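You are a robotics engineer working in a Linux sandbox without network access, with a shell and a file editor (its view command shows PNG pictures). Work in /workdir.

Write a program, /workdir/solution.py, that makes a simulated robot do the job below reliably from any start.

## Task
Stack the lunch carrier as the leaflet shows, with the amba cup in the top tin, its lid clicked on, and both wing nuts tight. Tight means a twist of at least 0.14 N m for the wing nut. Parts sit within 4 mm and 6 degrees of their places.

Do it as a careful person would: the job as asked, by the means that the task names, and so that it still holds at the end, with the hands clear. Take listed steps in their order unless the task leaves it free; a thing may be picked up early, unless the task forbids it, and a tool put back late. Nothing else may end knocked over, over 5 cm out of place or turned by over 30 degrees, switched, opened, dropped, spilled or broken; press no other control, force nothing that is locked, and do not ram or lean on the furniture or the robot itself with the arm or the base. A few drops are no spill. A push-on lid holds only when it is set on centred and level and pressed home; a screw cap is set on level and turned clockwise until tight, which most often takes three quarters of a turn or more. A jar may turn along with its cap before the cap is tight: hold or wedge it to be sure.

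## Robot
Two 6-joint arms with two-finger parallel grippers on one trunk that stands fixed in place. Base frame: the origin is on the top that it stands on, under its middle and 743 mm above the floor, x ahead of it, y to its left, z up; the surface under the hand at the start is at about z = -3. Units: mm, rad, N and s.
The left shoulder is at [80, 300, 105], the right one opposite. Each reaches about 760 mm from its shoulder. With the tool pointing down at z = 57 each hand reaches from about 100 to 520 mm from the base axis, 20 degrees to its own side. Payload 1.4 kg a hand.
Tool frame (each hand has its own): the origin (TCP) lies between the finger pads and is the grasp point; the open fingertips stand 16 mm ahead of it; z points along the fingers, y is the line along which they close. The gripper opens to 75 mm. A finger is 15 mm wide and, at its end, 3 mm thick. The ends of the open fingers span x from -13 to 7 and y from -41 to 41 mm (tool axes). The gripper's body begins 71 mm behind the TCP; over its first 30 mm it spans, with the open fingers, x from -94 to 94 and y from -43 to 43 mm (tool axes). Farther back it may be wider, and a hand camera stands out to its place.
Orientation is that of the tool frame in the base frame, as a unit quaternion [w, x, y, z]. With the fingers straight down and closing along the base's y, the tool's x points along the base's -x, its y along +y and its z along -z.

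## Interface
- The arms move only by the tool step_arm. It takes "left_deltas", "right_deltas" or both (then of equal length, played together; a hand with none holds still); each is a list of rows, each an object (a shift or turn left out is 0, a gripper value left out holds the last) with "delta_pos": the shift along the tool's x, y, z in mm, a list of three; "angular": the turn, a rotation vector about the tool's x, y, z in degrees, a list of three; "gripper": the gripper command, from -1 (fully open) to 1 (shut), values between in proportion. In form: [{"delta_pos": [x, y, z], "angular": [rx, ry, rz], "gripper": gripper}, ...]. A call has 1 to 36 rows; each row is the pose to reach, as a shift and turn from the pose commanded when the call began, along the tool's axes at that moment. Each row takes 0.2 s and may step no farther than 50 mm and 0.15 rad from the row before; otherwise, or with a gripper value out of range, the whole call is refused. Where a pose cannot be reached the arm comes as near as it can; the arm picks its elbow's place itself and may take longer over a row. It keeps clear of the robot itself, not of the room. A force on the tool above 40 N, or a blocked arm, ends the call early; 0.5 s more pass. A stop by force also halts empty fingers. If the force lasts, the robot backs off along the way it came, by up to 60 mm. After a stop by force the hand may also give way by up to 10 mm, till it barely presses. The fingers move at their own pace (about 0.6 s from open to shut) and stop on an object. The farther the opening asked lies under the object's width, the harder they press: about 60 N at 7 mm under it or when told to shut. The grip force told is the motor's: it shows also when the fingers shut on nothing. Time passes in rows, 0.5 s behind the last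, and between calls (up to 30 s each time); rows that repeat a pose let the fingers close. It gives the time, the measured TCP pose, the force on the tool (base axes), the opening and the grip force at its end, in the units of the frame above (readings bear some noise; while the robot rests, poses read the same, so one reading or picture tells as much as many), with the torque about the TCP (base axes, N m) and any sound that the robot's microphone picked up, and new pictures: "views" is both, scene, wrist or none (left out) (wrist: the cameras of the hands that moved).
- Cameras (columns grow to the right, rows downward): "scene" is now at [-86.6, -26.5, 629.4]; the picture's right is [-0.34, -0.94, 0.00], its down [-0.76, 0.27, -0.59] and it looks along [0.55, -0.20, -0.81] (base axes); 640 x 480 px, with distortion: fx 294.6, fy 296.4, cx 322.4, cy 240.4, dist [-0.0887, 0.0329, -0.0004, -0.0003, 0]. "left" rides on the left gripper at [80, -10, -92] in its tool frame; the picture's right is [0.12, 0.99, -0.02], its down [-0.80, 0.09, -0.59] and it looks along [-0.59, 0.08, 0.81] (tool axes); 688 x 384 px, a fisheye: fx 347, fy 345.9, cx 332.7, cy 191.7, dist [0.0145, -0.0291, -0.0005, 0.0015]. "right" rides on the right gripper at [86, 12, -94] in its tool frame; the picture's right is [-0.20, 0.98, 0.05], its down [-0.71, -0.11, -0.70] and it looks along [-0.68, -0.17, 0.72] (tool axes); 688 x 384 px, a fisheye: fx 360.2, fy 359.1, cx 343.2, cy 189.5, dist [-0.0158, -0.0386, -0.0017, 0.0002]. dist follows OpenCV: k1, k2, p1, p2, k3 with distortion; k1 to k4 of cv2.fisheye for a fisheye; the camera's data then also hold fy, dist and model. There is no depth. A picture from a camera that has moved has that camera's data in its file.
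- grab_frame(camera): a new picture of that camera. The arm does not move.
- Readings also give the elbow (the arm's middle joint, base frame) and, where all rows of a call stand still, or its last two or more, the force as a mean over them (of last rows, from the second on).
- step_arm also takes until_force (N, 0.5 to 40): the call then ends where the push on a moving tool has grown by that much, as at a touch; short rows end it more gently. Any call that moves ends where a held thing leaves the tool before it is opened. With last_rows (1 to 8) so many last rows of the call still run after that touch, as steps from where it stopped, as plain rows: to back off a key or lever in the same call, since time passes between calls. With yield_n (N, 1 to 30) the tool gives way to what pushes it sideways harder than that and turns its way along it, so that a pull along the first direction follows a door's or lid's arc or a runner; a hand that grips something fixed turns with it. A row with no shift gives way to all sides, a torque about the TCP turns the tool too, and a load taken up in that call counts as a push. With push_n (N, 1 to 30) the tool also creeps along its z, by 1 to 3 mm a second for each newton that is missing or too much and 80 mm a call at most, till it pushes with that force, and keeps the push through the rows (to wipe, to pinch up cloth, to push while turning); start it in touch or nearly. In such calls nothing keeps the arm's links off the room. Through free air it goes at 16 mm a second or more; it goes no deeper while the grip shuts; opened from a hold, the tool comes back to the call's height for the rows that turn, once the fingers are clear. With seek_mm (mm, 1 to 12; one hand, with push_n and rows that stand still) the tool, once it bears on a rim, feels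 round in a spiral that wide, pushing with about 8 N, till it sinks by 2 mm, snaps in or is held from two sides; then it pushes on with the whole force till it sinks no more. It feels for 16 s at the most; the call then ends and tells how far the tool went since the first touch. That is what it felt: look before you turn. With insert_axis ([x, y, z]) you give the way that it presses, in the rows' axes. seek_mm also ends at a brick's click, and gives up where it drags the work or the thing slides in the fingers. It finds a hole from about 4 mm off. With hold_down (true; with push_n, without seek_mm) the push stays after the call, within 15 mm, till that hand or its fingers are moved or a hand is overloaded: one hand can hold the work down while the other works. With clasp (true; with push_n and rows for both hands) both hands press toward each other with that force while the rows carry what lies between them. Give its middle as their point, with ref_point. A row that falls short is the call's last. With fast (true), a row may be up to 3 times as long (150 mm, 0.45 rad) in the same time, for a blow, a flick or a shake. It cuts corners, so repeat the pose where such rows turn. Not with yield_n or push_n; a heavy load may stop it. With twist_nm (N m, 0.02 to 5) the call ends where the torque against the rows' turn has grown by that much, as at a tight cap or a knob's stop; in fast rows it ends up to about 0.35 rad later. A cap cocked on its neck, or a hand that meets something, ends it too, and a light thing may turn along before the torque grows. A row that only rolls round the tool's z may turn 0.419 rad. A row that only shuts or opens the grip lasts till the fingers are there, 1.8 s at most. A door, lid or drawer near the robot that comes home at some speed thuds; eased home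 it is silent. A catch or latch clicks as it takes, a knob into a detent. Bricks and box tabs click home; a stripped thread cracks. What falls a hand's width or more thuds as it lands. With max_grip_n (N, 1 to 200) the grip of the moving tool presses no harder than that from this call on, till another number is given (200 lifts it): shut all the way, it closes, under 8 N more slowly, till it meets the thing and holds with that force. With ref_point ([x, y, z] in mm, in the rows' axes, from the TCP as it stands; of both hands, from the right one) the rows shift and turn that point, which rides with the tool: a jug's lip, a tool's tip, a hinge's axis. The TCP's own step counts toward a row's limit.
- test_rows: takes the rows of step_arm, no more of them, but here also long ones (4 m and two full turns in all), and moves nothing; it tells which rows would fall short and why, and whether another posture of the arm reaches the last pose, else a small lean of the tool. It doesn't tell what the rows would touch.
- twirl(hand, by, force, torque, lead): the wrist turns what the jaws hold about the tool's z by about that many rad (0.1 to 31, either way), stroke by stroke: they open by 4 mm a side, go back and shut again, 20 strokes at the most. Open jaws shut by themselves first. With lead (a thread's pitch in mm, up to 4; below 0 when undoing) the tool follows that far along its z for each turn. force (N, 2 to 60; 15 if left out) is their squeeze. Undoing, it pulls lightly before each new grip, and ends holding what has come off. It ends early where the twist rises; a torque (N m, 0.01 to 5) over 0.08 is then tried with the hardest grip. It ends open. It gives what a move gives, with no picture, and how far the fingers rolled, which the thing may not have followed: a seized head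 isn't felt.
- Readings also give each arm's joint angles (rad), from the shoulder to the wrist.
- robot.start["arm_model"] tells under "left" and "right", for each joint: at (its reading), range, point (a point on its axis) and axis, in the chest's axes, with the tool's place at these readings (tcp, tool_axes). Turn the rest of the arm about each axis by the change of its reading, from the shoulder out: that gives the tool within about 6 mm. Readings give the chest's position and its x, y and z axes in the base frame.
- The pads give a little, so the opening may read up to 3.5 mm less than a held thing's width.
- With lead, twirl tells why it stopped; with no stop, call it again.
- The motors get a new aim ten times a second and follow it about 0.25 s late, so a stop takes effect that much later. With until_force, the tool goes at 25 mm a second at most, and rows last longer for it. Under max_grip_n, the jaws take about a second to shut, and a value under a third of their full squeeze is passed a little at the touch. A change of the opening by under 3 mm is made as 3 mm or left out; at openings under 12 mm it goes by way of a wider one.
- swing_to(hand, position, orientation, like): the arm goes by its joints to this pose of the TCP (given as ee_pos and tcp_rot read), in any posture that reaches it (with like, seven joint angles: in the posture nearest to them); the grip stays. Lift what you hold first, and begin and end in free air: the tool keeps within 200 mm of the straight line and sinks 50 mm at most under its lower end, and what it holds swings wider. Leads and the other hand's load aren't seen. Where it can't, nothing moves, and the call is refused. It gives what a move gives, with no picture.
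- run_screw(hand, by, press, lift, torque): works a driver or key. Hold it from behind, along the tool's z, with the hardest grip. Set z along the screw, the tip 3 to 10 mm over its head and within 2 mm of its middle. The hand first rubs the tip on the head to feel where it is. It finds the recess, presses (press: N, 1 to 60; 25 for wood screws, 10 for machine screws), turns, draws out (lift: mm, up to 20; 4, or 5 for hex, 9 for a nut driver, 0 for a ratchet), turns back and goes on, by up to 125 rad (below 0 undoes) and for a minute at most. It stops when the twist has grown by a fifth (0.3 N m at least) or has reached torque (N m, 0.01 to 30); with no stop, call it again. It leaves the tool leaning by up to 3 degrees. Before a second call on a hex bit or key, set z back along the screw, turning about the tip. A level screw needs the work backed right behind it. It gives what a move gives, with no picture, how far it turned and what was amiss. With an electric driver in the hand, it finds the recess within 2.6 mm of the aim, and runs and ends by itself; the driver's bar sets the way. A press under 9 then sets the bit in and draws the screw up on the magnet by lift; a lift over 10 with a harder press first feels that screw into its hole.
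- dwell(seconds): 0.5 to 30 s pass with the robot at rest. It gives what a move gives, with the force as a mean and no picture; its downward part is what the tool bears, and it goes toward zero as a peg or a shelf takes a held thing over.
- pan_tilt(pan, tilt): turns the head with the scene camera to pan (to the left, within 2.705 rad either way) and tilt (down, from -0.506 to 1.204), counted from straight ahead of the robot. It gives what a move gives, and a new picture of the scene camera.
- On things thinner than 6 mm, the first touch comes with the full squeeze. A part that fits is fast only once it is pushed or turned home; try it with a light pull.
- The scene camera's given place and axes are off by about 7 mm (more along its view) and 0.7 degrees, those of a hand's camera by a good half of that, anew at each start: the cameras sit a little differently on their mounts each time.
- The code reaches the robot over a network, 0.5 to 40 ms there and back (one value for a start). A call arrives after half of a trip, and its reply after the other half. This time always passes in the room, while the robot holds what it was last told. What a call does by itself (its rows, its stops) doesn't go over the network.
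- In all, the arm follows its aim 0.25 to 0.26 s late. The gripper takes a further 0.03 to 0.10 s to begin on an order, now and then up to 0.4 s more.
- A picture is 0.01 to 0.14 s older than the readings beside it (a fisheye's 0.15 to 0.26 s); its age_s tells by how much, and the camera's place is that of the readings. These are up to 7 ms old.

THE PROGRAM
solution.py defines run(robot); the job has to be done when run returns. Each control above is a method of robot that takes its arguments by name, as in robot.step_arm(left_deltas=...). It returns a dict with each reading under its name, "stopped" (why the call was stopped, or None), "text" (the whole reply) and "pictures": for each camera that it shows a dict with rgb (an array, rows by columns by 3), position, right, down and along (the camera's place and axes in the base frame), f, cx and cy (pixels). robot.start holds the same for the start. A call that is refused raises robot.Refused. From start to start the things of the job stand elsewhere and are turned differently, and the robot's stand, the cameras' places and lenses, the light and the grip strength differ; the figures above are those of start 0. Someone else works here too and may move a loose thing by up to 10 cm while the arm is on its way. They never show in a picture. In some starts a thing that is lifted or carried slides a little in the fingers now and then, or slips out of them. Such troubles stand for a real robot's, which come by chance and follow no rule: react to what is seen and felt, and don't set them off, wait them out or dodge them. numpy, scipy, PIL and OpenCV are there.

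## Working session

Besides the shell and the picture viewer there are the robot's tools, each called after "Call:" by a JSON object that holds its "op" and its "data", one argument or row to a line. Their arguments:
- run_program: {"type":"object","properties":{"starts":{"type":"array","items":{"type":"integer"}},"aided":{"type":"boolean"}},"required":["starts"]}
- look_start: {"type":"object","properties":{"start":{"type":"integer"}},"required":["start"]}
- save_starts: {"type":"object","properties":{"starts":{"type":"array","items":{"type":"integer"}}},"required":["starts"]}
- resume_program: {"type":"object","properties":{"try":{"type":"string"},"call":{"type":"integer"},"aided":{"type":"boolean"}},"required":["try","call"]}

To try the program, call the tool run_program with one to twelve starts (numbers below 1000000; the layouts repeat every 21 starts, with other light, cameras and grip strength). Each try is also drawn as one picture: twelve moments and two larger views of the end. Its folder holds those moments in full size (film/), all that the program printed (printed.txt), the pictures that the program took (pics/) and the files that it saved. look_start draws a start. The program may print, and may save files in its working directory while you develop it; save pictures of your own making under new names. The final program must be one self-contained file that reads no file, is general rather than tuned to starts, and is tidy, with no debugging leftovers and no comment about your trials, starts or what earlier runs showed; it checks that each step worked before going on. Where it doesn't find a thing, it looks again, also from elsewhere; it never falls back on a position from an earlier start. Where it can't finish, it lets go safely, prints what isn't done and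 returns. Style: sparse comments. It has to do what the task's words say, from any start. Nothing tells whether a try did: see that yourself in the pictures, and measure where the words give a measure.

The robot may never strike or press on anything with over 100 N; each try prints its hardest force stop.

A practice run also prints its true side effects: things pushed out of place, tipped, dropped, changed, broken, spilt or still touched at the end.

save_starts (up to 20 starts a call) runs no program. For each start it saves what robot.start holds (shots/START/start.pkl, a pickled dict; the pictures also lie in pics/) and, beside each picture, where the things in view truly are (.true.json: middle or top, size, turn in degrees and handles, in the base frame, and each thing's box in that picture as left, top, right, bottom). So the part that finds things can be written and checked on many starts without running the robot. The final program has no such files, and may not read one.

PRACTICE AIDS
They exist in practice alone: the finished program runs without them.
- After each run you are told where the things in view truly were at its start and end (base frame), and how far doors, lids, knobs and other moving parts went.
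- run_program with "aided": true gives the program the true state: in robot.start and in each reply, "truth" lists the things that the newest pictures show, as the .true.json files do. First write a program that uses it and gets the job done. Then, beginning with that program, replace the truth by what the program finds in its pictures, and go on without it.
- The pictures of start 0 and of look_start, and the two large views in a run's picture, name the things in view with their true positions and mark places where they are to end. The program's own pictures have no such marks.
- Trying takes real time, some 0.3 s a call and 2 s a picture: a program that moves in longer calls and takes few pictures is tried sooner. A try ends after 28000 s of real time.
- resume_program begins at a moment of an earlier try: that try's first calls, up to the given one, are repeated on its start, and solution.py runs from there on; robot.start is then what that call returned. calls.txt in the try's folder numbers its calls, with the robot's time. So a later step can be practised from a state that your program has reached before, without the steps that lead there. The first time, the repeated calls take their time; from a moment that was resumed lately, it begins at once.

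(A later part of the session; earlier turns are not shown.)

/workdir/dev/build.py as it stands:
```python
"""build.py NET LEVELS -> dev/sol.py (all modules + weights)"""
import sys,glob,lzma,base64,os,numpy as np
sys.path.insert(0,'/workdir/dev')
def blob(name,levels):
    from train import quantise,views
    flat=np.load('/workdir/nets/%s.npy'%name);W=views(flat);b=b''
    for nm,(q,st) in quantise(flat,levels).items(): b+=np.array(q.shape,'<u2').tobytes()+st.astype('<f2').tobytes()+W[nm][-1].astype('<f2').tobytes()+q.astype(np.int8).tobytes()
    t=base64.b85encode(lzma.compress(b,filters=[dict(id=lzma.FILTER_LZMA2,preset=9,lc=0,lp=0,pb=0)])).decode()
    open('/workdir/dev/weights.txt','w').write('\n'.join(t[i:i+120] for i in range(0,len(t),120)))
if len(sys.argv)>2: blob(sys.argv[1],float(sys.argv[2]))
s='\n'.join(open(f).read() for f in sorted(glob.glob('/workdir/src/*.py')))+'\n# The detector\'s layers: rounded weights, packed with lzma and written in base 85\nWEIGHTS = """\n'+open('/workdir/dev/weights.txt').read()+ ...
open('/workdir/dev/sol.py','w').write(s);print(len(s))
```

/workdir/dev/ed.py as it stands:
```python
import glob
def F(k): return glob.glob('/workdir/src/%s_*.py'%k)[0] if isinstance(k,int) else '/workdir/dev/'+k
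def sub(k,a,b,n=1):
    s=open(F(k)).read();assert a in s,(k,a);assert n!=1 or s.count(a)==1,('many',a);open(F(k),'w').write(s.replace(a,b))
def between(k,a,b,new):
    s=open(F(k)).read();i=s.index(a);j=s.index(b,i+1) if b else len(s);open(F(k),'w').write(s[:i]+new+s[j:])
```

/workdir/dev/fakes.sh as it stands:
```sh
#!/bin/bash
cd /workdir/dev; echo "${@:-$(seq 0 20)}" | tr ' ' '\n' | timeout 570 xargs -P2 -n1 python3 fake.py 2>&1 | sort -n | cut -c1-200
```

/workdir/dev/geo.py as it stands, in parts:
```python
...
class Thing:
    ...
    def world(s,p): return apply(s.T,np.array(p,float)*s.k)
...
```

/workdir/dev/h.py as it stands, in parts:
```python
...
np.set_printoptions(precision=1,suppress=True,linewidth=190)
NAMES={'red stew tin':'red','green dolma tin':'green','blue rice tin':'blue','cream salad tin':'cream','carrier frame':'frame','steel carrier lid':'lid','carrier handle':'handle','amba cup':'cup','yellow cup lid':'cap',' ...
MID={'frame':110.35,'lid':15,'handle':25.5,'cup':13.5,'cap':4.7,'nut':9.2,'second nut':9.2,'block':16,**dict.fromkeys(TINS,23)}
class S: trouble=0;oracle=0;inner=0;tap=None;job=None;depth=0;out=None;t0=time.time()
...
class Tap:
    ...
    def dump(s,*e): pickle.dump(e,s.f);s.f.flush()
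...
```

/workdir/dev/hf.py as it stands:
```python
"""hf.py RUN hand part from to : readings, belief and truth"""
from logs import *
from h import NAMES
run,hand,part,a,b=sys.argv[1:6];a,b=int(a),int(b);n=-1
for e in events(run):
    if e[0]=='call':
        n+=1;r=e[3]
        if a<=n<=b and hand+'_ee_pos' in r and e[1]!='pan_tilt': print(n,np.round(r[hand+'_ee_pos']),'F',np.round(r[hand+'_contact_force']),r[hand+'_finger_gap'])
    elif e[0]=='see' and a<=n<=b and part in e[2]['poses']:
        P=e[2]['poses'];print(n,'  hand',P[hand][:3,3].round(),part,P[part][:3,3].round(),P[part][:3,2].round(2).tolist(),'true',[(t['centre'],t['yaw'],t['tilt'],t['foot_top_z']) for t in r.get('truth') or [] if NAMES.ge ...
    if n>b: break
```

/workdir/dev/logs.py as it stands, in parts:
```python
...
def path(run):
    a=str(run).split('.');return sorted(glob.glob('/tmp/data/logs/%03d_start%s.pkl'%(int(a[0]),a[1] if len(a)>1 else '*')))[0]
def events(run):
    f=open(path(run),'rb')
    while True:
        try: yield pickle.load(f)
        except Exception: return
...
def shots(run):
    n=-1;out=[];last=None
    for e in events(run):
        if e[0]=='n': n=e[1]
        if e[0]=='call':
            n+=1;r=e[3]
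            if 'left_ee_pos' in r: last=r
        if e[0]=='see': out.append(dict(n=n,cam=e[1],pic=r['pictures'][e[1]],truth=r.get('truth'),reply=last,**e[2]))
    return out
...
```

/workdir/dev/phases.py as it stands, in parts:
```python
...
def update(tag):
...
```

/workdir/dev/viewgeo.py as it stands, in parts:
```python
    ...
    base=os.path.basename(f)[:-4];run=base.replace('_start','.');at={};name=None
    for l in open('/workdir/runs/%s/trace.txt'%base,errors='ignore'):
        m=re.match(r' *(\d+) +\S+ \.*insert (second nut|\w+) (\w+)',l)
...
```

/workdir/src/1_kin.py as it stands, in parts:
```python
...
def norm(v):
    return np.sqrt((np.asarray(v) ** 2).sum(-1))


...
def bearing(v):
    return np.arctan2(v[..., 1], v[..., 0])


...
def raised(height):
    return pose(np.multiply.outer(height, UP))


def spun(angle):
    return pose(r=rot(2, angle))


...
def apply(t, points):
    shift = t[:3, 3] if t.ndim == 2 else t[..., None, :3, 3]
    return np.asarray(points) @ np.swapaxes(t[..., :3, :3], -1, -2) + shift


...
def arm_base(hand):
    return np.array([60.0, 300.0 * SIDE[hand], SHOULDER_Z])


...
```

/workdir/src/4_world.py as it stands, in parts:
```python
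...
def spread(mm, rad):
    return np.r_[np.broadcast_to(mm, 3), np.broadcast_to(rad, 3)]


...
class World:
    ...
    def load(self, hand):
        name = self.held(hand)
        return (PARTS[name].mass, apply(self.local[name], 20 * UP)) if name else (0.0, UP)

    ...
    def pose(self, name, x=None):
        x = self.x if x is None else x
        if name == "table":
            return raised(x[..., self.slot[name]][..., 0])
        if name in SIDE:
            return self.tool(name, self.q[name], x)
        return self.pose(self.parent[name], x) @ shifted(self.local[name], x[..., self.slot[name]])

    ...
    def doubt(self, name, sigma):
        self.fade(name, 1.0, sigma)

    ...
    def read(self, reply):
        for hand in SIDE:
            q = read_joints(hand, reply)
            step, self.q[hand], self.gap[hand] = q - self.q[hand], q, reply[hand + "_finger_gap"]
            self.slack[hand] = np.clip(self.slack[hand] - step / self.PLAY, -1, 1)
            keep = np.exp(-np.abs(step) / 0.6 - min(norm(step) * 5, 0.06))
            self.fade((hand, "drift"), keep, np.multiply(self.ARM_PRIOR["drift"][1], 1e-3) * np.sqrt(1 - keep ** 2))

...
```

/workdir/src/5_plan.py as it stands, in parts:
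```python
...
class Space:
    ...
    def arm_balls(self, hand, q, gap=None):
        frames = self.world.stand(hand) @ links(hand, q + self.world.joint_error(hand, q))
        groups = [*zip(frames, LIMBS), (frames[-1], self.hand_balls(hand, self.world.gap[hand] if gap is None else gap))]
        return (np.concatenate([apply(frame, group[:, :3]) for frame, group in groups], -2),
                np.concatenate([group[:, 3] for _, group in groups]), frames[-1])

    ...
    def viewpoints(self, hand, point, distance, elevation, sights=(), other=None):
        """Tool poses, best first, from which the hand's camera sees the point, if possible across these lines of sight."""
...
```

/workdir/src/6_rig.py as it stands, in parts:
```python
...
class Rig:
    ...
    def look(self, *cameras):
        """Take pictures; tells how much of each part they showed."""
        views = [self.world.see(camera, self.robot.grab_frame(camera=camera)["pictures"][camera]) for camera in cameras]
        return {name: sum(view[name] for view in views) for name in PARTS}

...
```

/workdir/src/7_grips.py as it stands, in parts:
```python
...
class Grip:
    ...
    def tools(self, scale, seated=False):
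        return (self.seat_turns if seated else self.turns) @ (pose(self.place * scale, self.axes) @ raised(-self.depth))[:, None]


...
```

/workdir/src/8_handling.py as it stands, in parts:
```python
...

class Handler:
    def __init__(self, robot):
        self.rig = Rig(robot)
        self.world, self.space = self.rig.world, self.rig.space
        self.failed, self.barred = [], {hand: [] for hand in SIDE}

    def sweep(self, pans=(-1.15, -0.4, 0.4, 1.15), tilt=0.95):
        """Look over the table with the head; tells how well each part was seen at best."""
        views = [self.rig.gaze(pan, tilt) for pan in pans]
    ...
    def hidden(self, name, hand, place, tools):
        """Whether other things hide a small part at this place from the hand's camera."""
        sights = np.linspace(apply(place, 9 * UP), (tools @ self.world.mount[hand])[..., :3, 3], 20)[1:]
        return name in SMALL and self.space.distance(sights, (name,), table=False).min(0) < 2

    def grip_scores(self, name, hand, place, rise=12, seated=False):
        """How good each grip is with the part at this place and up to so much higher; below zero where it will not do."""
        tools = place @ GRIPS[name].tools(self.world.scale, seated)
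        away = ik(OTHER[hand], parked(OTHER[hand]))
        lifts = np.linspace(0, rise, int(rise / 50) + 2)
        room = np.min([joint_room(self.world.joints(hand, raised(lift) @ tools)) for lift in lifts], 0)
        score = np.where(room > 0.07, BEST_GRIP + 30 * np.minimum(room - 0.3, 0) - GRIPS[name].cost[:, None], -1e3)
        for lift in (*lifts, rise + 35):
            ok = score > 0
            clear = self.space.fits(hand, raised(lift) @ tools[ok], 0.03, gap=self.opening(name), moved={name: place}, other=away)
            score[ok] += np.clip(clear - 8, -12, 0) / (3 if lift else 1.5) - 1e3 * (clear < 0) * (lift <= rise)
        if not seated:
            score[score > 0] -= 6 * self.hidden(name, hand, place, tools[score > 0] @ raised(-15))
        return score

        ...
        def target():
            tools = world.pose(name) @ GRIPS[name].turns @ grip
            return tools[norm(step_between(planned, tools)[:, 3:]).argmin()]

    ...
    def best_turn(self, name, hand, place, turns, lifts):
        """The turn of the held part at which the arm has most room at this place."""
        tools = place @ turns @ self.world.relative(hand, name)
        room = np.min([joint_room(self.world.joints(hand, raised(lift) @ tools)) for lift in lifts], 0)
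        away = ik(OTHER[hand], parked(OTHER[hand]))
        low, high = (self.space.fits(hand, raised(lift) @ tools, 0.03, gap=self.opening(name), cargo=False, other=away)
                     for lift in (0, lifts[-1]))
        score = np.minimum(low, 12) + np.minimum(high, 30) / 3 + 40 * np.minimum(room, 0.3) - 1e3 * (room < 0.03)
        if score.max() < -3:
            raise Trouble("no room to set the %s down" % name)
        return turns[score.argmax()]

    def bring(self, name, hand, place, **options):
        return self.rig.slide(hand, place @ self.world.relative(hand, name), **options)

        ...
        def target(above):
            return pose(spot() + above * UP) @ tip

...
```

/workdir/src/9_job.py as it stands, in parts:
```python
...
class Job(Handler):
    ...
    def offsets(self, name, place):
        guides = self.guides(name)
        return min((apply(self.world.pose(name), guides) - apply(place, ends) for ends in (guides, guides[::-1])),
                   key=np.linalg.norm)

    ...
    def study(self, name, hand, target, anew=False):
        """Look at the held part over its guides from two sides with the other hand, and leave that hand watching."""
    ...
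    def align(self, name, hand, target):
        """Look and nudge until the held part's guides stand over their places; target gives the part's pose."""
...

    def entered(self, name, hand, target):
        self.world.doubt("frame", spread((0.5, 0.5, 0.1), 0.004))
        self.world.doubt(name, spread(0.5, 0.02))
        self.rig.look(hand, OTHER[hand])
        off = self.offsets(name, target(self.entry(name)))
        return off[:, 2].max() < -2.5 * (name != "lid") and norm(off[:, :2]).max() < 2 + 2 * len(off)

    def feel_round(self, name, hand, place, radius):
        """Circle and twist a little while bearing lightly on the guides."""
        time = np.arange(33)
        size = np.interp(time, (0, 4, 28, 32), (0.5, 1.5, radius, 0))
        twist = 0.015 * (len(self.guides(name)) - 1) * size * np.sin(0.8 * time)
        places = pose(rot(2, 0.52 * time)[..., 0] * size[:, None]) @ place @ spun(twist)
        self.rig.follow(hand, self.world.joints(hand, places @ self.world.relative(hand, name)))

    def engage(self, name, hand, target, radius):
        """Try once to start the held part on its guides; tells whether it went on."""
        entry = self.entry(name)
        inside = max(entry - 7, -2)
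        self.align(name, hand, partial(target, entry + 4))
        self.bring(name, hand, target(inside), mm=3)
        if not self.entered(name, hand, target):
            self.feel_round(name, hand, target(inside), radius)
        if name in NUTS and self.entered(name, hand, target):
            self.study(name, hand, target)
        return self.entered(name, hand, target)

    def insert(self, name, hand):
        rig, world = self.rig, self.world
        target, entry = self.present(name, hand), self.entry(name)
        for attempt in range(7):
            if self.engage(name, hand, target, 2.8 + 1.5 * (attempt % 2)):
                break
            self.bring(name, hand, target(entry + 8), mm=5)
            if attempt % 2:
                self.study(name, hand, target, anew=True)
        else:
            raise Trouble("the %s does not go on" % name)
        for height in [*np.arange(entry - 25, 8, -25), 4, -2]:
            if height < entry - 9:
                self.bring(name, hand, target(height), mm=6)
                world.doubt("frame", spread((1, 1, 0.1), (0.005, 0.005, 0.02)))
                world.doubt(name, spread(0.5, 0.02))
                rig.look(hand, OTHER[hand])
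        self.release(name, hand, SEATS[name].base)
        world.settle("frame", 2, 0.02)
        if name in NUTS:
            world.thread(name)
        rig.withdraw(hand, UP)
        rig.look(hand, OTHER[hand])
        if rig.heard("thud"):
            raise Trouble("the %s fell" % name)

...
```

View /workdir/m1.png

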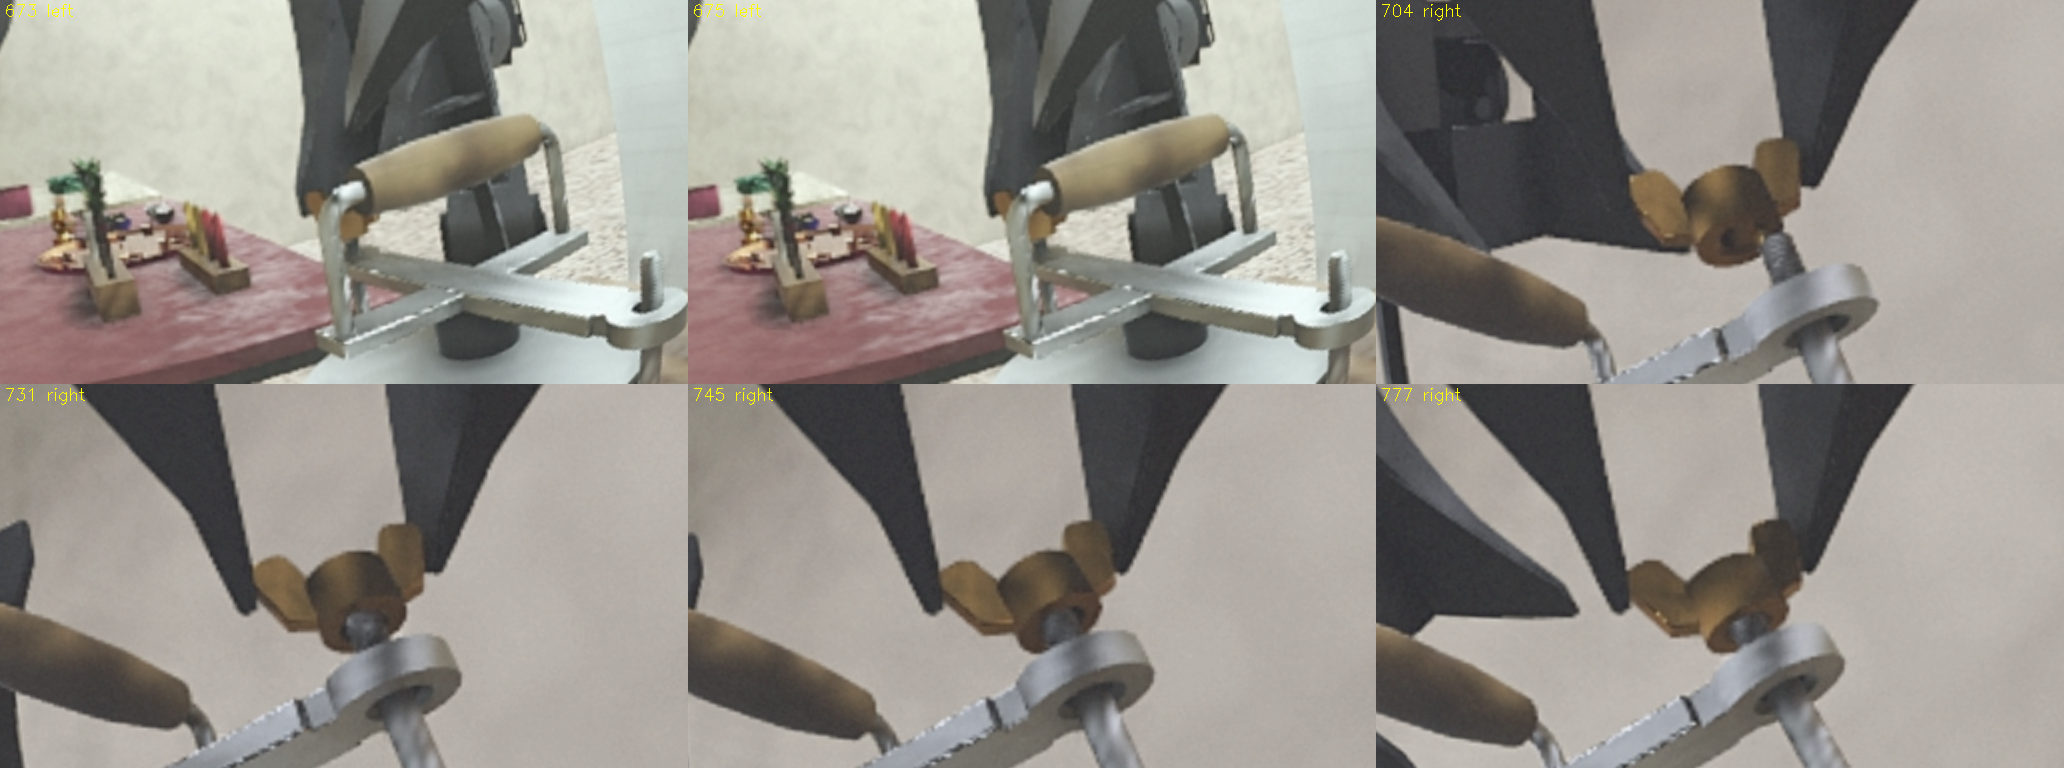

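```bash
cd /workdir/dev; python3 hf.py 034.111 right nut 650 782 | grep true | awk 'NR%4==0' | sed -E 's/\(\[3[56][0-9.]+, -4[0-9.]+, -[0-9.]+\][^)]*\),? ?//; s/hand \[[^]]*\]//' | cut -c1-150; python3 hf.py 034.111 right frame 731 731
```

```text
654    nut [303. -58. 216.] [-0.03, -0.0, 1.0] true [([305.0, -61.0, 225.0], 122.0, 2, [216.0, 234.0])]
661    nut [302. -55. 199.] [0.01, 0.01, 1.0] true [([302.0, -59.0, 207.0], 126.0, 2, [198.0, 216.0])]
667    nut [301. -54. 199.] [0.02, 0.01, 1.0] true [([302.0, -57.0, 207.0], 126.0, 2, [198.0, 216.0])]
672    nut [302. -54. 195.] [-0.01, 0.0, 1.0] true [([302.0, -57.0, 202.0], 125.0, 0, [193.0, 211.0])]
677    nut [299. -55. 195.] [0.02, 0.02, 1.0] true [([300.0, -58.0, 202.0], 124.0, 0, [193.0, 211.0])]
683    nut [300. -54. 195.] [0.01, 0.01, 1.0] true [([300.0, -58.0, 202.0], 124.0, 0, [193.0, 211.0])]
689    nut [298. -51. 209.] [-0.03, -0.04, 1.0] true [([297.0, -54.0, 217.0], 126.0, 3, [208.0, 226.0])]
695    nut [299. -54. 206.] [-0.05, -0.02, 1.0] true [([299.0, -58.0, 214.0], 125.0, 2, [205.0, 223.0])]
701    nut [301. -52. 200.] [-0.02, -0.02, 1.0] true [([300.0, -56.0, 207.0], 125.0, 1, [198.0, 216.0])]
706    nut [299. -49. 200.] [-0.01, -0.04, 1.0] true [([298.0, -54.0, 207.0], 124.0, 8, [197.0, 216.0])]
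714    nut [296. -53. 206.] [-0.01, 0.02, 1.0] true [([296.0, -56.0, 216.0], 125.0, 9, [206.0, 225.0])]
719    nut [298. -55. 203.] [-0.01, -0.0, 1.0] true [([298.0, -59.0, 211.0], 124.0, 7, [202.0, 220.0])]
725    nut [298. -54. 202.] [0.0, -0.01, 1.0] true [([299.0, -58.0, 209.0], 123.0, 8, [200.0, 219.0])]
731    nut [301. -55. 196.] [0.0, -0.0, 1.0] true [([302.0, -60.0, 203.0], 124.0, 6, [194.0, 212.0])]
736    nut [300. -56. 207.] [-0.01, -0.0, 1.0] true [([300.0, -60.0, 215.0], 124.0, 5, [206.0, 224.0])]
742    nut [302. -56. 196.] [-0.01, -0.0, 1.0] true [([302.0, -61.0, 203.0], 123.0, 4, [194.0, 212.0])]
747    nut [303. -59. 197.] [-0.02, 0.03, 1.0] true [([303.0, -64.0, 203.0], 125.0, 6, [193.0, 213.0])]
755    nut [300. -59. 207.] [-0.01, -0.01, 1.0] true [([300.0, -62.0, 215.0], 127.0, 4, [206.0, 225.0])]
760    nut [300. -58. 208.] [-0.04, 0.03, 1.0] true [([300.0, -62.0, 215.0], 127.0, 4, [206.0, 225.0])]
766    nut [305. -63. 201.] [-0.01, 0.0, 1.0] true [([306.0, -67.0, 208.0], 124.0, 5, [199.0, 218.0])]
772    nut [303. -61. 201.] [-0.01, -0.01, 1.0] true [([304.0, -65.0, 209.0], 125.0, 4, [199.0, 218.0])]
778    nut [306. -62. 195.] [-0.0, -0.02, 1.0] true [([307.0, -66.0, 202.0], 121.0, 0, [193.0, 211.0])]
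731   hand [289. -64. 209.] frame [295.   8.  -9.] [0.01, -0.0, 1.0] true [([299.0, 3.0, 94.0], 92.0, 0, [-9.0, 198.0])]
```

```bash
cd /workdir/dev; ls ent.py 2>/dev/null; cat > ent.py <<'EOF'
"""ent.py RUN... : belief and truth at each `entered` of a nut"""
from logs import *
import re
rows=[]
for d in sorted(sum((glob.glob('/workdir/runs/%s_start*'%a) for a in sys.argv[1:]),[])):
    run=os.path.basename(d).replace('_start','.');calls={int(m[1])+2:m[2] for l in open(d+'/trace.txt',errors='ignore') if (m:=re.match(r' *(\d+) +\S+ \.*entered (second nut|nut)',l))};n=-1;T={};nuts=[]
    if not calls: continue
    for e in events(run):
        if e[0]=='call':
            n+=1;r=e[3]
            if r['pictures']:
                T.update({t['name']:t for t in r.get('truth') or []});nuts=nuts[-2:]+[t for t in r.get('truth') or [] if t['name']=='wing nut']
        elif e[0]=='see' and n in calls:
            P=e[2]['poses'];k=e[2]['scale'];N=P[calls[n]];F=P['frame'];tips=F[:3,3]+apply(spun(bearing(F[:3,0])),np.array([(ROD_X,0,ROD_TOP),(-ROD_X,0,ROD_TOP)])*k);o=min(N[:3,3]-tips,key=norm)
            o2=min(N[:3,3]-apply(F,np.array([(ROD_X,0,ROD_TOP),(-ROD_X,0,ROD_TOP)])*k),key=norm)
            t=min(nuts[::-1],key=lambda t:norm(t['centre']-N[:3,3])//30);f=T['carrier frame'];lat=min(norm((np.array(t['centre'])-f['centre'])[:2]-s*ROD_X*f['size'][2]/220.7*rot(2,np.radians(f['yaw']))[:2,0]) for s in(1,-1))
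            rows.append((run,n,o[2],norm(o[:2]),o2[2],norm(o2[:2]),t['centre'][2]-t['size'][2]/2-f['centre'][2]-f['size'][2]/2,lat,t['tilt'],t['size'],f['size'][2]/220.7))
        if n>max(calls): break
pickle.dump(rows,open('/tmp/data/ent_%s.pkl'%'_'.join(sys.argv[1:]),'wb'))
A=np.array([r[2:9] for r in rows]);on=(A[:,4]<-2.7)&(A[:,5]<3.5)
print(len(A),on.sum());print(sorted({(round(r[-1],3),*r[-2]) for r in rows})[::3])
for nm,m in(('on',on),('off',~on)):
    print(nm,' '.join('%.1f/%.1f(%.0f)'%(a[2],a[3],a[4]) for a in sorted(A[m].tolist(),key=lambda a:a[2]) if (a[2]>-3.3 if nm=='on' else a[2]<-.5 and a[3]<6)))
print('on: upright z',A[on,0].mean(),A[on,0].std(),'frame z',A[on,2].mean(),A[on,2].std(),'lat',np.percentile(A[on,1],(50,90,100)),np.percentile(A[on,3],(50,90,100)))
EOF
time python3 ent.py 031 032 034
```

```text
252 135
[(0.924, 30.0, 12.0, 17.0), (0.952, 30.0, 12.0, 18.0), (0.974, 31.0, 13.0, 18.0), (1.019, 33.0, 13.0, 19.0)]
on -3.3/1.4(-6) -3.3/0.5(-4) -3.2/0.8(-4) -3.2/1.4(-6) -3.1/1.7(-4) -3.1/1.2(-5) -3.1/5.1(-4) -3.1/0.6(-4) -2.9/0.8(-4) -2.7/0.8(-4) -2.7/0.2(-3) -2.6/2.8(-4) -2.5/0.3(-3) -2.4/2.2(-4) -2.4/0.3(-3) -2.4/1.5(-4) -2.4/0.7(-4) -2.3/1.5(-4) -2.3/1.0(-4) -2.2/0.4(-4) -2.1/1.4(-4) -2.1/0.7(-4) -2.0/2.0(-4) -1.9/0.7(-4) -1.8/0.8(-3) -1.8/0.8(-4) -1.8/1.5(-3) -1.8/0.7(-3) -1.8/2.6(-4) -1.7/0.2(-4) -1.7/0.8(-4) -1.5/1.7(-4) -1.3/1.0(-3) -1.2/2.9(-4) -1.2/1.6(-3) -1.1/1.8(-3) -1.0/1.3(-4) -1.0/3.0(-4) -1.0/1.3(-4) -0.9/0.5(-3) -0.8/0.6(-3) -0.7/1.8(-3) -0.7/1.6(-3) -0.7/1.4(-3) -0.3/0.8(-3) -0.0/1.1(-3)
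off -2.5/1.0(-2) -1.9/1.5(-2) -1.8/1.1(-2) -1.8/1.2(-2) -1.8/1.0(-2) -1.8/1.0(-1) -1.5/0.3(-1) -1.4/5.1(-2) -1.4/1.2(-1) -1.1/1.0(-2) -0.8/2.0(-1) -0.6/0.9(-1) -0.6/1.5(0)
on: upright z -3.844631658524622 1.5098070652165791 frame z -3.7154612923940755 1.579302513350886 lat [1.14 2.03 3.95] [0.96 2.19 5.13]
real	0m6.216s
user	0m2.120s
sys	0m1.670s
```

```bash
cd /workdir/dev; python3 - <<'EOF'
from replay import *
import time
S.tap=types.SimpleNamespace(n=0,t=0,truth=[],dump=lambda *a:None);S.out=open(os.devnull,'w')
job=pickle.load(open('/tmp/data/ckpt/034.115_555.pkl','rb'));w=job.world;n=-1
for e in events('034.115'):
    if e[0]=='call':
        n+=1
        if 'left_ee_pos' in e[3]: r=e[3]
    if n>=577: break
w.read(r);print(w.q,w.pose('right'))
for el in((.15,.55),(.5,1.2)):
    V=job.space.viewpoints('left',np.array([268.8,123.4,216]),150,el,[],w.q['right'][None]);print(len(V),[(v@w.mount['left'])[:3,3].round() for v in V[:4]])
P,R,_=job.space.arm_balls('right',w.q['right']);print(P[[4,10,12,88,91,98]])
EOF
```

```text
{'left': array([ 0.7, -0.3,  0.1, -0.4,  0. ,  0.1]), 'right': array([ 1.4,  0.4, -0.3, -0.7, -1.2, -0.8])} [[ -0.2  -0.1   1.  258.3]
 [ -0.1   1.    0.1 116.3]
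 [ -1.   -0.   -0.3 243.6]
 [  0.    0.    0.    1. ]]
0 []
0 []
[[  72.7 -179.6  344.9]
 [ 102.3   66.8  389.6]
 [ 114.2  157.2  361.8]
 [ 163.1  111.5  314. ]
 [  90.7  106.5  333. ]
 [ 134.   128.3  178.3]]
```

```bash
cd /workdir/dev; python3 - <<'EOF'
from ed import *
sub(8,"class Handler:",'''def intrusion(hand, tools):
    """How far the wrist comes into the room that the other arm needs for watching."""
    wrist = (tools @ pose(WRIST_IN_TOOL))[..., :2, 3]
    return np.maximum(300 - norm(wrist - arm_base(OTHER[hand])[:2]), 0)


class Handler:''')
sub(8,'''        if not seated:
            score[score > 0] -= 6 * self.hidden(name, hand, place, tools[score > 0] @ raised(-15))
''','''        tools = tools[score > 0]
        score[score > 0] -= intrusion(hand, tools) / 25 if seated else 6 * self.hidden(name, hand, place, tools @ raised(-15))
''')
sub(8,"        return turns[score.argmax()]","        return turns[(score - intrusion(hand, tools) / 25 - 1e3 * (score < -3)).argmax()]")
between(9,"    def entered(self","    def feel_round(self",'''    def entered(self, name, hand, target, depth):
        self.world.doubt("frame", spread((0.5, 0.5, 0.1), 0.004))
        self.world.doubt(name, spread(0.5, 0.02))
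        self.rig.look(hand, OTHER[hand])
        off = self.offsets(name, target(self.entry(name)))
        return off[:, 2].max() < -depth and norm(off[:, :2]).max() < 2 + 2 * len(off)

''')
between(9,"    def engage(self","    def insert(self",'''    def engage(self, name, hand, target, attempt):
        """Try once to start the held part on its guides; tells whether it went on."""
        entry = self.entry(name)
        inside = max(entry - 7, -2) - min(attempt, 2)
        depth = 0 if name == "lid" else 1.5 if name in NUTS and attempt > 1 else 2.5
        entered = partial(self.entered, name, hand, target, depth)
        self.align(name, hand, partial(target, entry + 4))
        self.bring(name, hand, target(inside), mm=3)
        if not entered():
            self.feel_round(name, hand, target(inside), 2.8 + 1.5 * (attempt % 2))
        if name in NUTS and entered():
            self.study(name, hand, target)
        return entered()

''')
sub(9,"if self.engage(name, hand, target, 2.8 + 1.5 * (attempt % 2)):","if self.engage(name, hand, target, attempt):")
EOF
python3 build.py; time ./fakes.sh 20 6 18 1 10 4 8 16
```

```text
410053
1  819 picks 1 [314.  20.] 89 cpu81 
4  853 picks 2 [314.  80.] 89 cpu82 {'no place to look from'}
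6  854 picks 3 [292. -40.] 89 cpu91 
8  863 picks 2 [314.  20.] 89 cpu74 
10  817 picks 1 [270.  60.] 89 cpu74 {'no place to look from'}
16  832 picks 2 [336.  20.] 89 cpu43 
18  901 picks 3 [270.  60.] 89 cpu117 {'no place to look from'}
20  853 picks 3 [314.  20.] 89 cpu170 
real	8m46.262s
user	11m47.161s
sys	0m33.803s
```

```bash
cd /workdir; cat solution.py; ls; ls /tmp/data; tail -3 train_e.log; pgrep -af 'train.py|janitor|label' ; df -h /tmp /workdir | tail -3; free -m; wc -l src/*
```

```text
import sys
sys.path.insert(0,'/workdir/dev')
from e8 import run
dev
layouts.txt
m1.png
m2.png
nets
pics
plot_layouts.py
runs
shots
solution.py
src
start0
syn1.log
train_a.log
train_b.log
train_c.log
train_d.log
train_e.log
LIMIT
backup
ckpt
det
ent_031_032_034.pkl
fake
geo.pkl
geocheck_031.71.pkl
held
label30.log
label31.log
label32.log
label33.log
labelh.log
logs
mem.log
noway_0_89.pkl
noway_14_65.pkl
noway_17_498.pkl
noway_17_87.pkl
noway_3_128.pkl
noway_5_130.pkl
noway_8_133.pkl
noway_8_193.pkl
phases.pkl
probe.pkl
probe_035_start0.pkl
probe_035_start1.pkl
probe_035_start2.pkl
probe_035_start3.pkl
real
src_ctx5
syn
0.41 step 25107 heat 0.584 curve 0.318 pt 2.04 cv 0.87
0.42 step 26027 heat 0.581 curve 0.320 pt 2.04 cv 0.88
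0.44 step 26618 heat 0.583 curve 0.316 pt 2.05 cv 0.87
18117 /bin/bash ./janitor.sh
Filesystem      Size  Used Avail Use% Mounted on
/dev/vda        252G   36G   46G  44% /
/dev/vda        252G   36G   46G  44% /
               total        used        free      shared  buff/cache   available
Mem:            3984         838         471          17        2975        3146
Swap:              0           0           0
   12 src/0_head.py
  178 src/1_kin.py
  120 src/2_vision.py
   69 src/3_parts.py
  345 src/4_world.py
  225 src/5_plan.py
  183 src/6_rig.py
   52 src/7_grips.py
  354 src/8_handling.py
  447 src/9_job.py
 1985 total
```

```bash
cd /workdir; ls /tmp/data/backup | tail; tar czf /tmp/data/backup/code_2110.tgz src dev/*.py dev/*.sh && ls -la /tmp/data/backup/code_2110.tgz; touch /tmp/data/QUICK; cd dev; cat janitor.sh; cat e8.py; cat h.py; ls ../runs | tail -15; (nohup nice -n 5 python3 label.py 034.123 034.187 034.105 034.121 034.115 034.107 034.111 034.125 > /tmp/data/label34.log 2>&1 &)
```

```text
code_0104_1811.tgz
geo_1.py
-rw-r--r-- 1 agent agent 377578 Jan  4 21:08 /tmp/data/backup/code_2110.tgz
#!/bin/bash
while true; do find /workdir/runs/*/pics -type f -mmin +4 -delete 2>/dev/null; free -m | awk '/Mem/{print strftime("%H:%M"),$7}' >> /tmp/data/mem.log; sleep 60; done
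from h import *
flag=lambda n:os.path.exists('/tmp/data/'+n)
def extra(job,hand):
    with job.world.supposing(): job.rig.look(hand)
def collecting():
    study,pick=Job.study,Handler.pick;U=np.random.default_rng().uniform;done={}
    def more(s,name,hand,target):
        done[name]=done.get(name,0)+1;e=s.entry(name);eyes=[]
        for _ in range((5 if name in NUTS else 1 if name in('cup','cap','lid') else 2)*(done[name]<2+(name in NUTS))):
            tools=np.array([target(z) for z in(e+4,s.hover(name))])@s.world.relative(hand,name);el=U(.1,.5 if name in NUTS else 1.1)
            p=min(apply(target(e+9),s.guides(name)),key=lambda g:norm(g-arm_base(OTHER[hand])));s.watch(hand,p,tools,(el,el+.15),eyes[-1:]);extra(s,OTHER[hand]);eyes.append(p-s.world.camera(OTHER[hand])[:3,3])
        return study(s,name,hand,target)
    def round_about(s,name,hand,grip):
        if name in SMALL and (name,) not in done:
            done[name,]=1;s.rig.park(OTHER[hand]);sights=[]
            for _ in range(6 if name in NUTS else 3):
                el=U(.5,1.3);p=s.world.pose(name)[:3,3]
                with suppress(NoWay): s.rig.go_and_see(hand,p,U(120,230),(el,el+.15),sights[-2:]);extra(s,hand);sights.append(p-s.world.camera(hand)[:3,3])
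        return pick(s,name,hand,grip)
    Job.study,Handler.pick=more,round_about
@guarded
def run(robot):
    S.oracle=flag('ORACLE');job=begin(robot);w=job.world;quick=flag('QUICK')
    if flag('COLLECT'): collecting()
    job.survey();print('survey%d'%S.tap.n,*set(PARTS)-set(w.parent),end=' ')
    for text,name,action in job.steps():
        if quick and 'tight' in text: continue
        S.focus=(name,'frame');S.trouble=0;job.persist(name,action);checkpoint(job);log('DONE',text,true(name),true('frame'));print('%s%d%s'%(name[:2],S.tap.n,'!'*S.trouble),end=' ')
    job.recover()
"""Dev harness: taps the robot, traces the job, compares with the truth."""
import os;os.environ['OPENBLAS_NUM_THREADS']='1'
import sys,pickle,time,functools,traceback,types
import sol
from sol import *
np.set_printoptions(precision=1,suppress=True,linewidth=190)
NAMES={'red stew tin':'red','green dolma tin':'green','blue rice tin':'blue','cream salad tin':'cream','carrier frame':'frame','steel carrier lid':'lid','carrier handle':'handle','amba cup':'cup','yellow cup lid':'cap','wing nut':'nut','peg block':'block','lunch carrier leaflet':'board'}
MID={'frame':110.35,'lid':15,'handle':25.5,'cup':13.5,'cap':4.7,'nut':9.2,'second nut':9.2,'block':16,**dict.fromkeys(TINS,23)}
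class S: trouble=0;oracle=0;inner=0;tap=None;job=None;depth=0;out=None;t0=time.time()
def log(*a):
    if S.out is None: S.out=open('trace.txt','w')
    print('%4d %6.1f'%(S.tap.n,S.tap.t),'.'*S.depth+' '.join(map(str,a)).replace('\n',''),file=S.out,flush=True)
class Tap:
    def __init__(s,robot):
        s.r=robot;s.start=robot.start;s.Refused=robot.Refused;s.n=0;s.t=0;s.truth=[];s.all={};S.tap=s;s.run=os.path.basename(os.getcwd())
        os.makedirs('/tmp/data/logs',exist_ok=True);s.f=open('/tmp/data/logs/%s.pkl'%s.run,'wb');s.take('start',{},robot.start)
    def dump(s,*e): pickle.dump(e,s.f);s.f.flush()
    def take(s,name,kw,r):
        import cv2
        s.t=r.get('t',s.t)
        if r.get('pictures'):
            s.truth=r.get('truth') or [];s.all.update({NAMES[t['name']]:t for t in s.truth if t['name'] in NAMES})
        e=dict(r);e['pictures']={c:{**p,'rgb':cv2.imencode('.png',p['rgb'],[cv2.IMWRITE_PNG_COMPRESSION,1])[1]} for c,p in (r.get('pictures') or {}).items()}
        s.dump('call',name,kw,e);return r
    def __getattr__(s,name):
        def f(**kw):
            s.n+=1
            if s.n>int(open("/tmp/data/LIMIT").read()) or os.path.exists('/tmp/data/STOP'): raise SystemError('call limit')
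            try: r=getattr(s.r,name)(**kw)
            except s.Refused as e: log('REFUSED',name,e);raise
            s.take(name,kw,r)
            extra=[l for l in r['text'].split('\n') if l and not l.startswith(('t:','left_','right_','chest','head','pics/','picture','left joints allow','right joints allow'))] if name!='grab_frame' else []
            if r.get('stopped') or extra: log('!',name,r.get('stopped') or '',' | '.join(extra)[:260])
            return r
        return f
def err(world,name):
    c=[t for t in S.tap.truth if NAMES.get(t['name'])==name.split()[-1]]
    if not c or name not in world.parent: return None
    T=world.pose(name);p=apply(T,MID[name]*world.scale*UP);t=min(c,key=lambda t:norm(p-t['centre']))
    return np.r_[p-t['centre'],0 if name in('cup','cap','lid') else wrap(np.degrees(bearing(T[:3,0]))-t['yaw'],180)]
def errs(world,names=None): return ' '.join('%s%s'%(n,err(world,n)) for n in names or world.parent if err(world,n) is not None)
def true(name):
    return [(t['centre'],t['yaw'],t['tilt']) for t in S.tap.truth if NAMES.get(t['name'])==name.split()[-1]]
def short(a):
    if isinstance(a,np.ndarray):
        if a.shape==(4,4): return 'T%s/%d'%(a[:3,3].round(),np.degrees(bearing(a[:3,0])))
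        return str(a) if a.size<=6 else 'A%s'%(a.shape,)
    if isinstance(a,dict): return '{}'
    if isinstance(a,(tuple,list)): return '('+','.join(map(short,a))+')'
    return '%.3g'%a if isinstance(a,float) else 'fn' if callable(a) else str(a)[:40]
def traced(cls,name):
    f=getattr(cls,name)
    @functools.wraps(f)
    def g(self,*a,**k):
        log(name,*map(short,a),*['%s=%s'%(x,short(v)) for x,v in k.items()]);S.depth+=1
        try: r=f(self,*a,**k)
        except Trouble as e:
            if not hasattr(e,'told'): e.told=1;S.trouble+=not isinstance(e,NoWay);log('TROUBLE',e)
            raise
        finally: S.depth-=1
        if r is not None and not isinstance(r,dict): log(' ->',short(r))
        return r
    setattr(cls,name,g)
DESIGN={'frame':(156,120,220.7),'red':(157,112,46),'handle':(157,96,51),'lid':(112,112,30),'block':(110,44,22)}
def oracle(w,truth):
    rows=[];nuts=[t for t in truth if t['name']=='wing nut'];pairs=[(NAMES[t['name']],t) for t in truth if NAMES.get(t['name']) in PARTS and t['name']!='wing nut']
    d=lambda n,t:norm(apply(w.pose(n),9*UP)-t['centre']) if n in w.parent else 60
    if len(nuts)==2: pairs+=min([list(zip(NUTS,o)) for o in(nuts,nuts[::-1])],key=lambda z:sum(d(*a) for a in z))
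    elif nuts: pairs+=[min([(n,nuts[0]) for n in NUTS],key=lambda a:d(*a))]
    for n,t in pairs:
        y=np.radians(t['yaw'])
        if n not in w.parent or w.parent[n]=='table' and(norm(apply(w.pose(n),MID[n]*w.scale*UP)-t['centre'])>20 or n not in('cup','cap','lid') and abs(wrap(bearing(w.pose(n)[:3,0])-y,2*np.pi if n in NUTS else np.pi))>.3):
            w.lay(n,t['centre'],y,5,.1)
            if t['foot_top_z'][0]>w.table+5 or n=='block': w.doubt(n,spread((0,0,10),0))
    def f(x):
        o=[]
        for n,t in pairs:
            T=w.pose(n,x);k=x[:,w.slot['scale']];o+=[T[:,:3,3]+T[:,:3,2]*MID[n]*k-t['centre']]
            if n not in('cup','cap','lid'): o+=[wrap(np.degrees(bearing(T[:,:3,0]))-t['yaw'],180)[:,None]]
            if n in DESIGN: o+=[(k*DESIGN[n]-t['size']).mean(-1,keepdims=True)]
            if t['tilt']==0: o+=[np.degrees(T[:,:2,2])]
        return np.hstack(o)
    if not pairs: return
    for it in range(2):
        e=f(np.vstack([w.x,w.x+1e-5*np.eye(len(w.x))]));J=((e[1:]-e[0])/1e-5).T;x0=w.x.copy()
        for j,e0 in zip(J,e[0]):
            r=e0+j@(w.x-x0);Pj=w.cov@j;v=j@Pj
            if v>.12 or abs(r)>.65: w.x=w.x-Pj*r/(v+.1);w.cov=w.cov-np.outer(Pj,Pj)/(v+.1)
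        bad=[n for n,t in pairs if np.abs(err(w,n)).max()>1.1]
        if not bad or it: break
        for n in bad: w.doubt(n,spread(1.5,.02))
_see=World.see
def see(self,camera,picture,*a,**k):
    S.inner+=1
    if S.oracle: oracle(self,S.tap.truth)
    r=_see(self,camera,picture,*a,**k);S.inner-=1
    S.tap.dump('see',camera,dict(camera=self.camera(camera),poses={n:self.pose(n) for n in [*self.parent,*SIDE]},parent=dict(self.parent),scale=self.scale,table=self.table,seen=r))
    focus=[n for n in self.parent if n in getattr(S,'focus',()) or self.parent[n] in SIDE]
    log('see',camera,' '.join('%s:%.1f'%(n[:5],v) for n,v in r.items() if v>.2),'|',errs(self,focus) if focus else '')
    if S.oracle: r={n:max(v,1.6*(err(self,n) is not None)) for n,v in r.items()}
    return r
World.see=see
def op(name):
    f=getattr(World,name)
    def g(self,*a):
        if S.tap and not S.inner: S.tap.dump('op',name,() if name=='read' else a)
        if S.tap and S.inner==1 and not S.oracle and name in('doubt','lay') and sys._getframe(1).f_code.co_name in('reconsider','discover'): log('JUMP',a[0],a[1][:2] if name=='lay' else '')
        S.inner+=1
        try: return f(self,*a)
        finally: S.inner-=1
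    setattr(World,name,g)
for n in 'read attach thread settle doubt doubt_height forget lay put'.split(): op(n)
_sup=World.supposing
@contextmanager
def supposing(self):
    S.inner+=1
    with _sup(self): yield
    S.inner-=1
World.supposing=supposing
QUIET={'site_gap','hidden','look_at_load','hover','rise','misgivings','at_hand','crowding','approach','seat','holds','check_hold','lift_for','take_scores','strokes','heard','site_worth','park','park_both','upright','entry','seat_scores','opening','upright_frame','goal','guides','offsets','grip_scores','nearest_turn','note','sag','send','follow','past_slack','look','bring'}
for cls in (Job,Rig):
    for c in cls.__mro__[:-1]:
        for n,f in list(vars(c).items()):
            if isinstance(f,types.FunctionType) and n not in QUIET and not n.startswith('_'): traced(c,n)
def checkpoint(job):
    os.makedirs('/tmp/data/ckpt',exist_ok=True);r,d=job.rig.robot,job.world.detect;job.rig.robot=job.world.detect=None
    pickle.dump(job,open('/tmp/data/ckpt/%s_%d.pkl'%(S.tap.run.replace('_start','.'),S.tap.n),'wb'));job.rig.robot,job.world.detect=r,d;log('CHECKPOINT')
def fresh(job,tap):
    class R: start=pickle.load(open('/workdir/shots/0/start.pkl','rb'))
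    new=Job(R)
    for a,b in((job,new),(job.rig,new.rig),(job.space,new.space),(job.world,new.world)):
        for k,v in vars(b).items(): vars(a).setdefault(k,v)
    job.space.widen()
def begin(robot,resume=None):
    tap=Tap(robot)
    if resume:
        job=pickle.load(open('/tmp/data/ckpt/%s.pkl'%resume,'rb'));job.rig.robot=tap;job.world.detect=Detector();fresh(job,tap);tap.n=int(resume.split('_')[1]);tap.dump('n',tap.n);tap.dump('cmd',job.rig.command)
    else: job=Job(tap)
    S.job=job;return job
def guarded(f):
    def run(robot):
        try: f(robot)
        except Exception: print(*[l for l in traceback.format_exc().split("\n") if l and not l.startswith("    ")][-4:],sep="\n")
        print('calls',S.tap.n,'cpu %.0f real %.0f'%(time.process_time(),time.time()-S.t0))
    return run
033_start166
034_start105
034_start107
034_start109
034_start111
034_start115
034_start121
034_start123
034_start125
034_start182
034_start187
035_start0
035_start1
035_start2
035_start3
```

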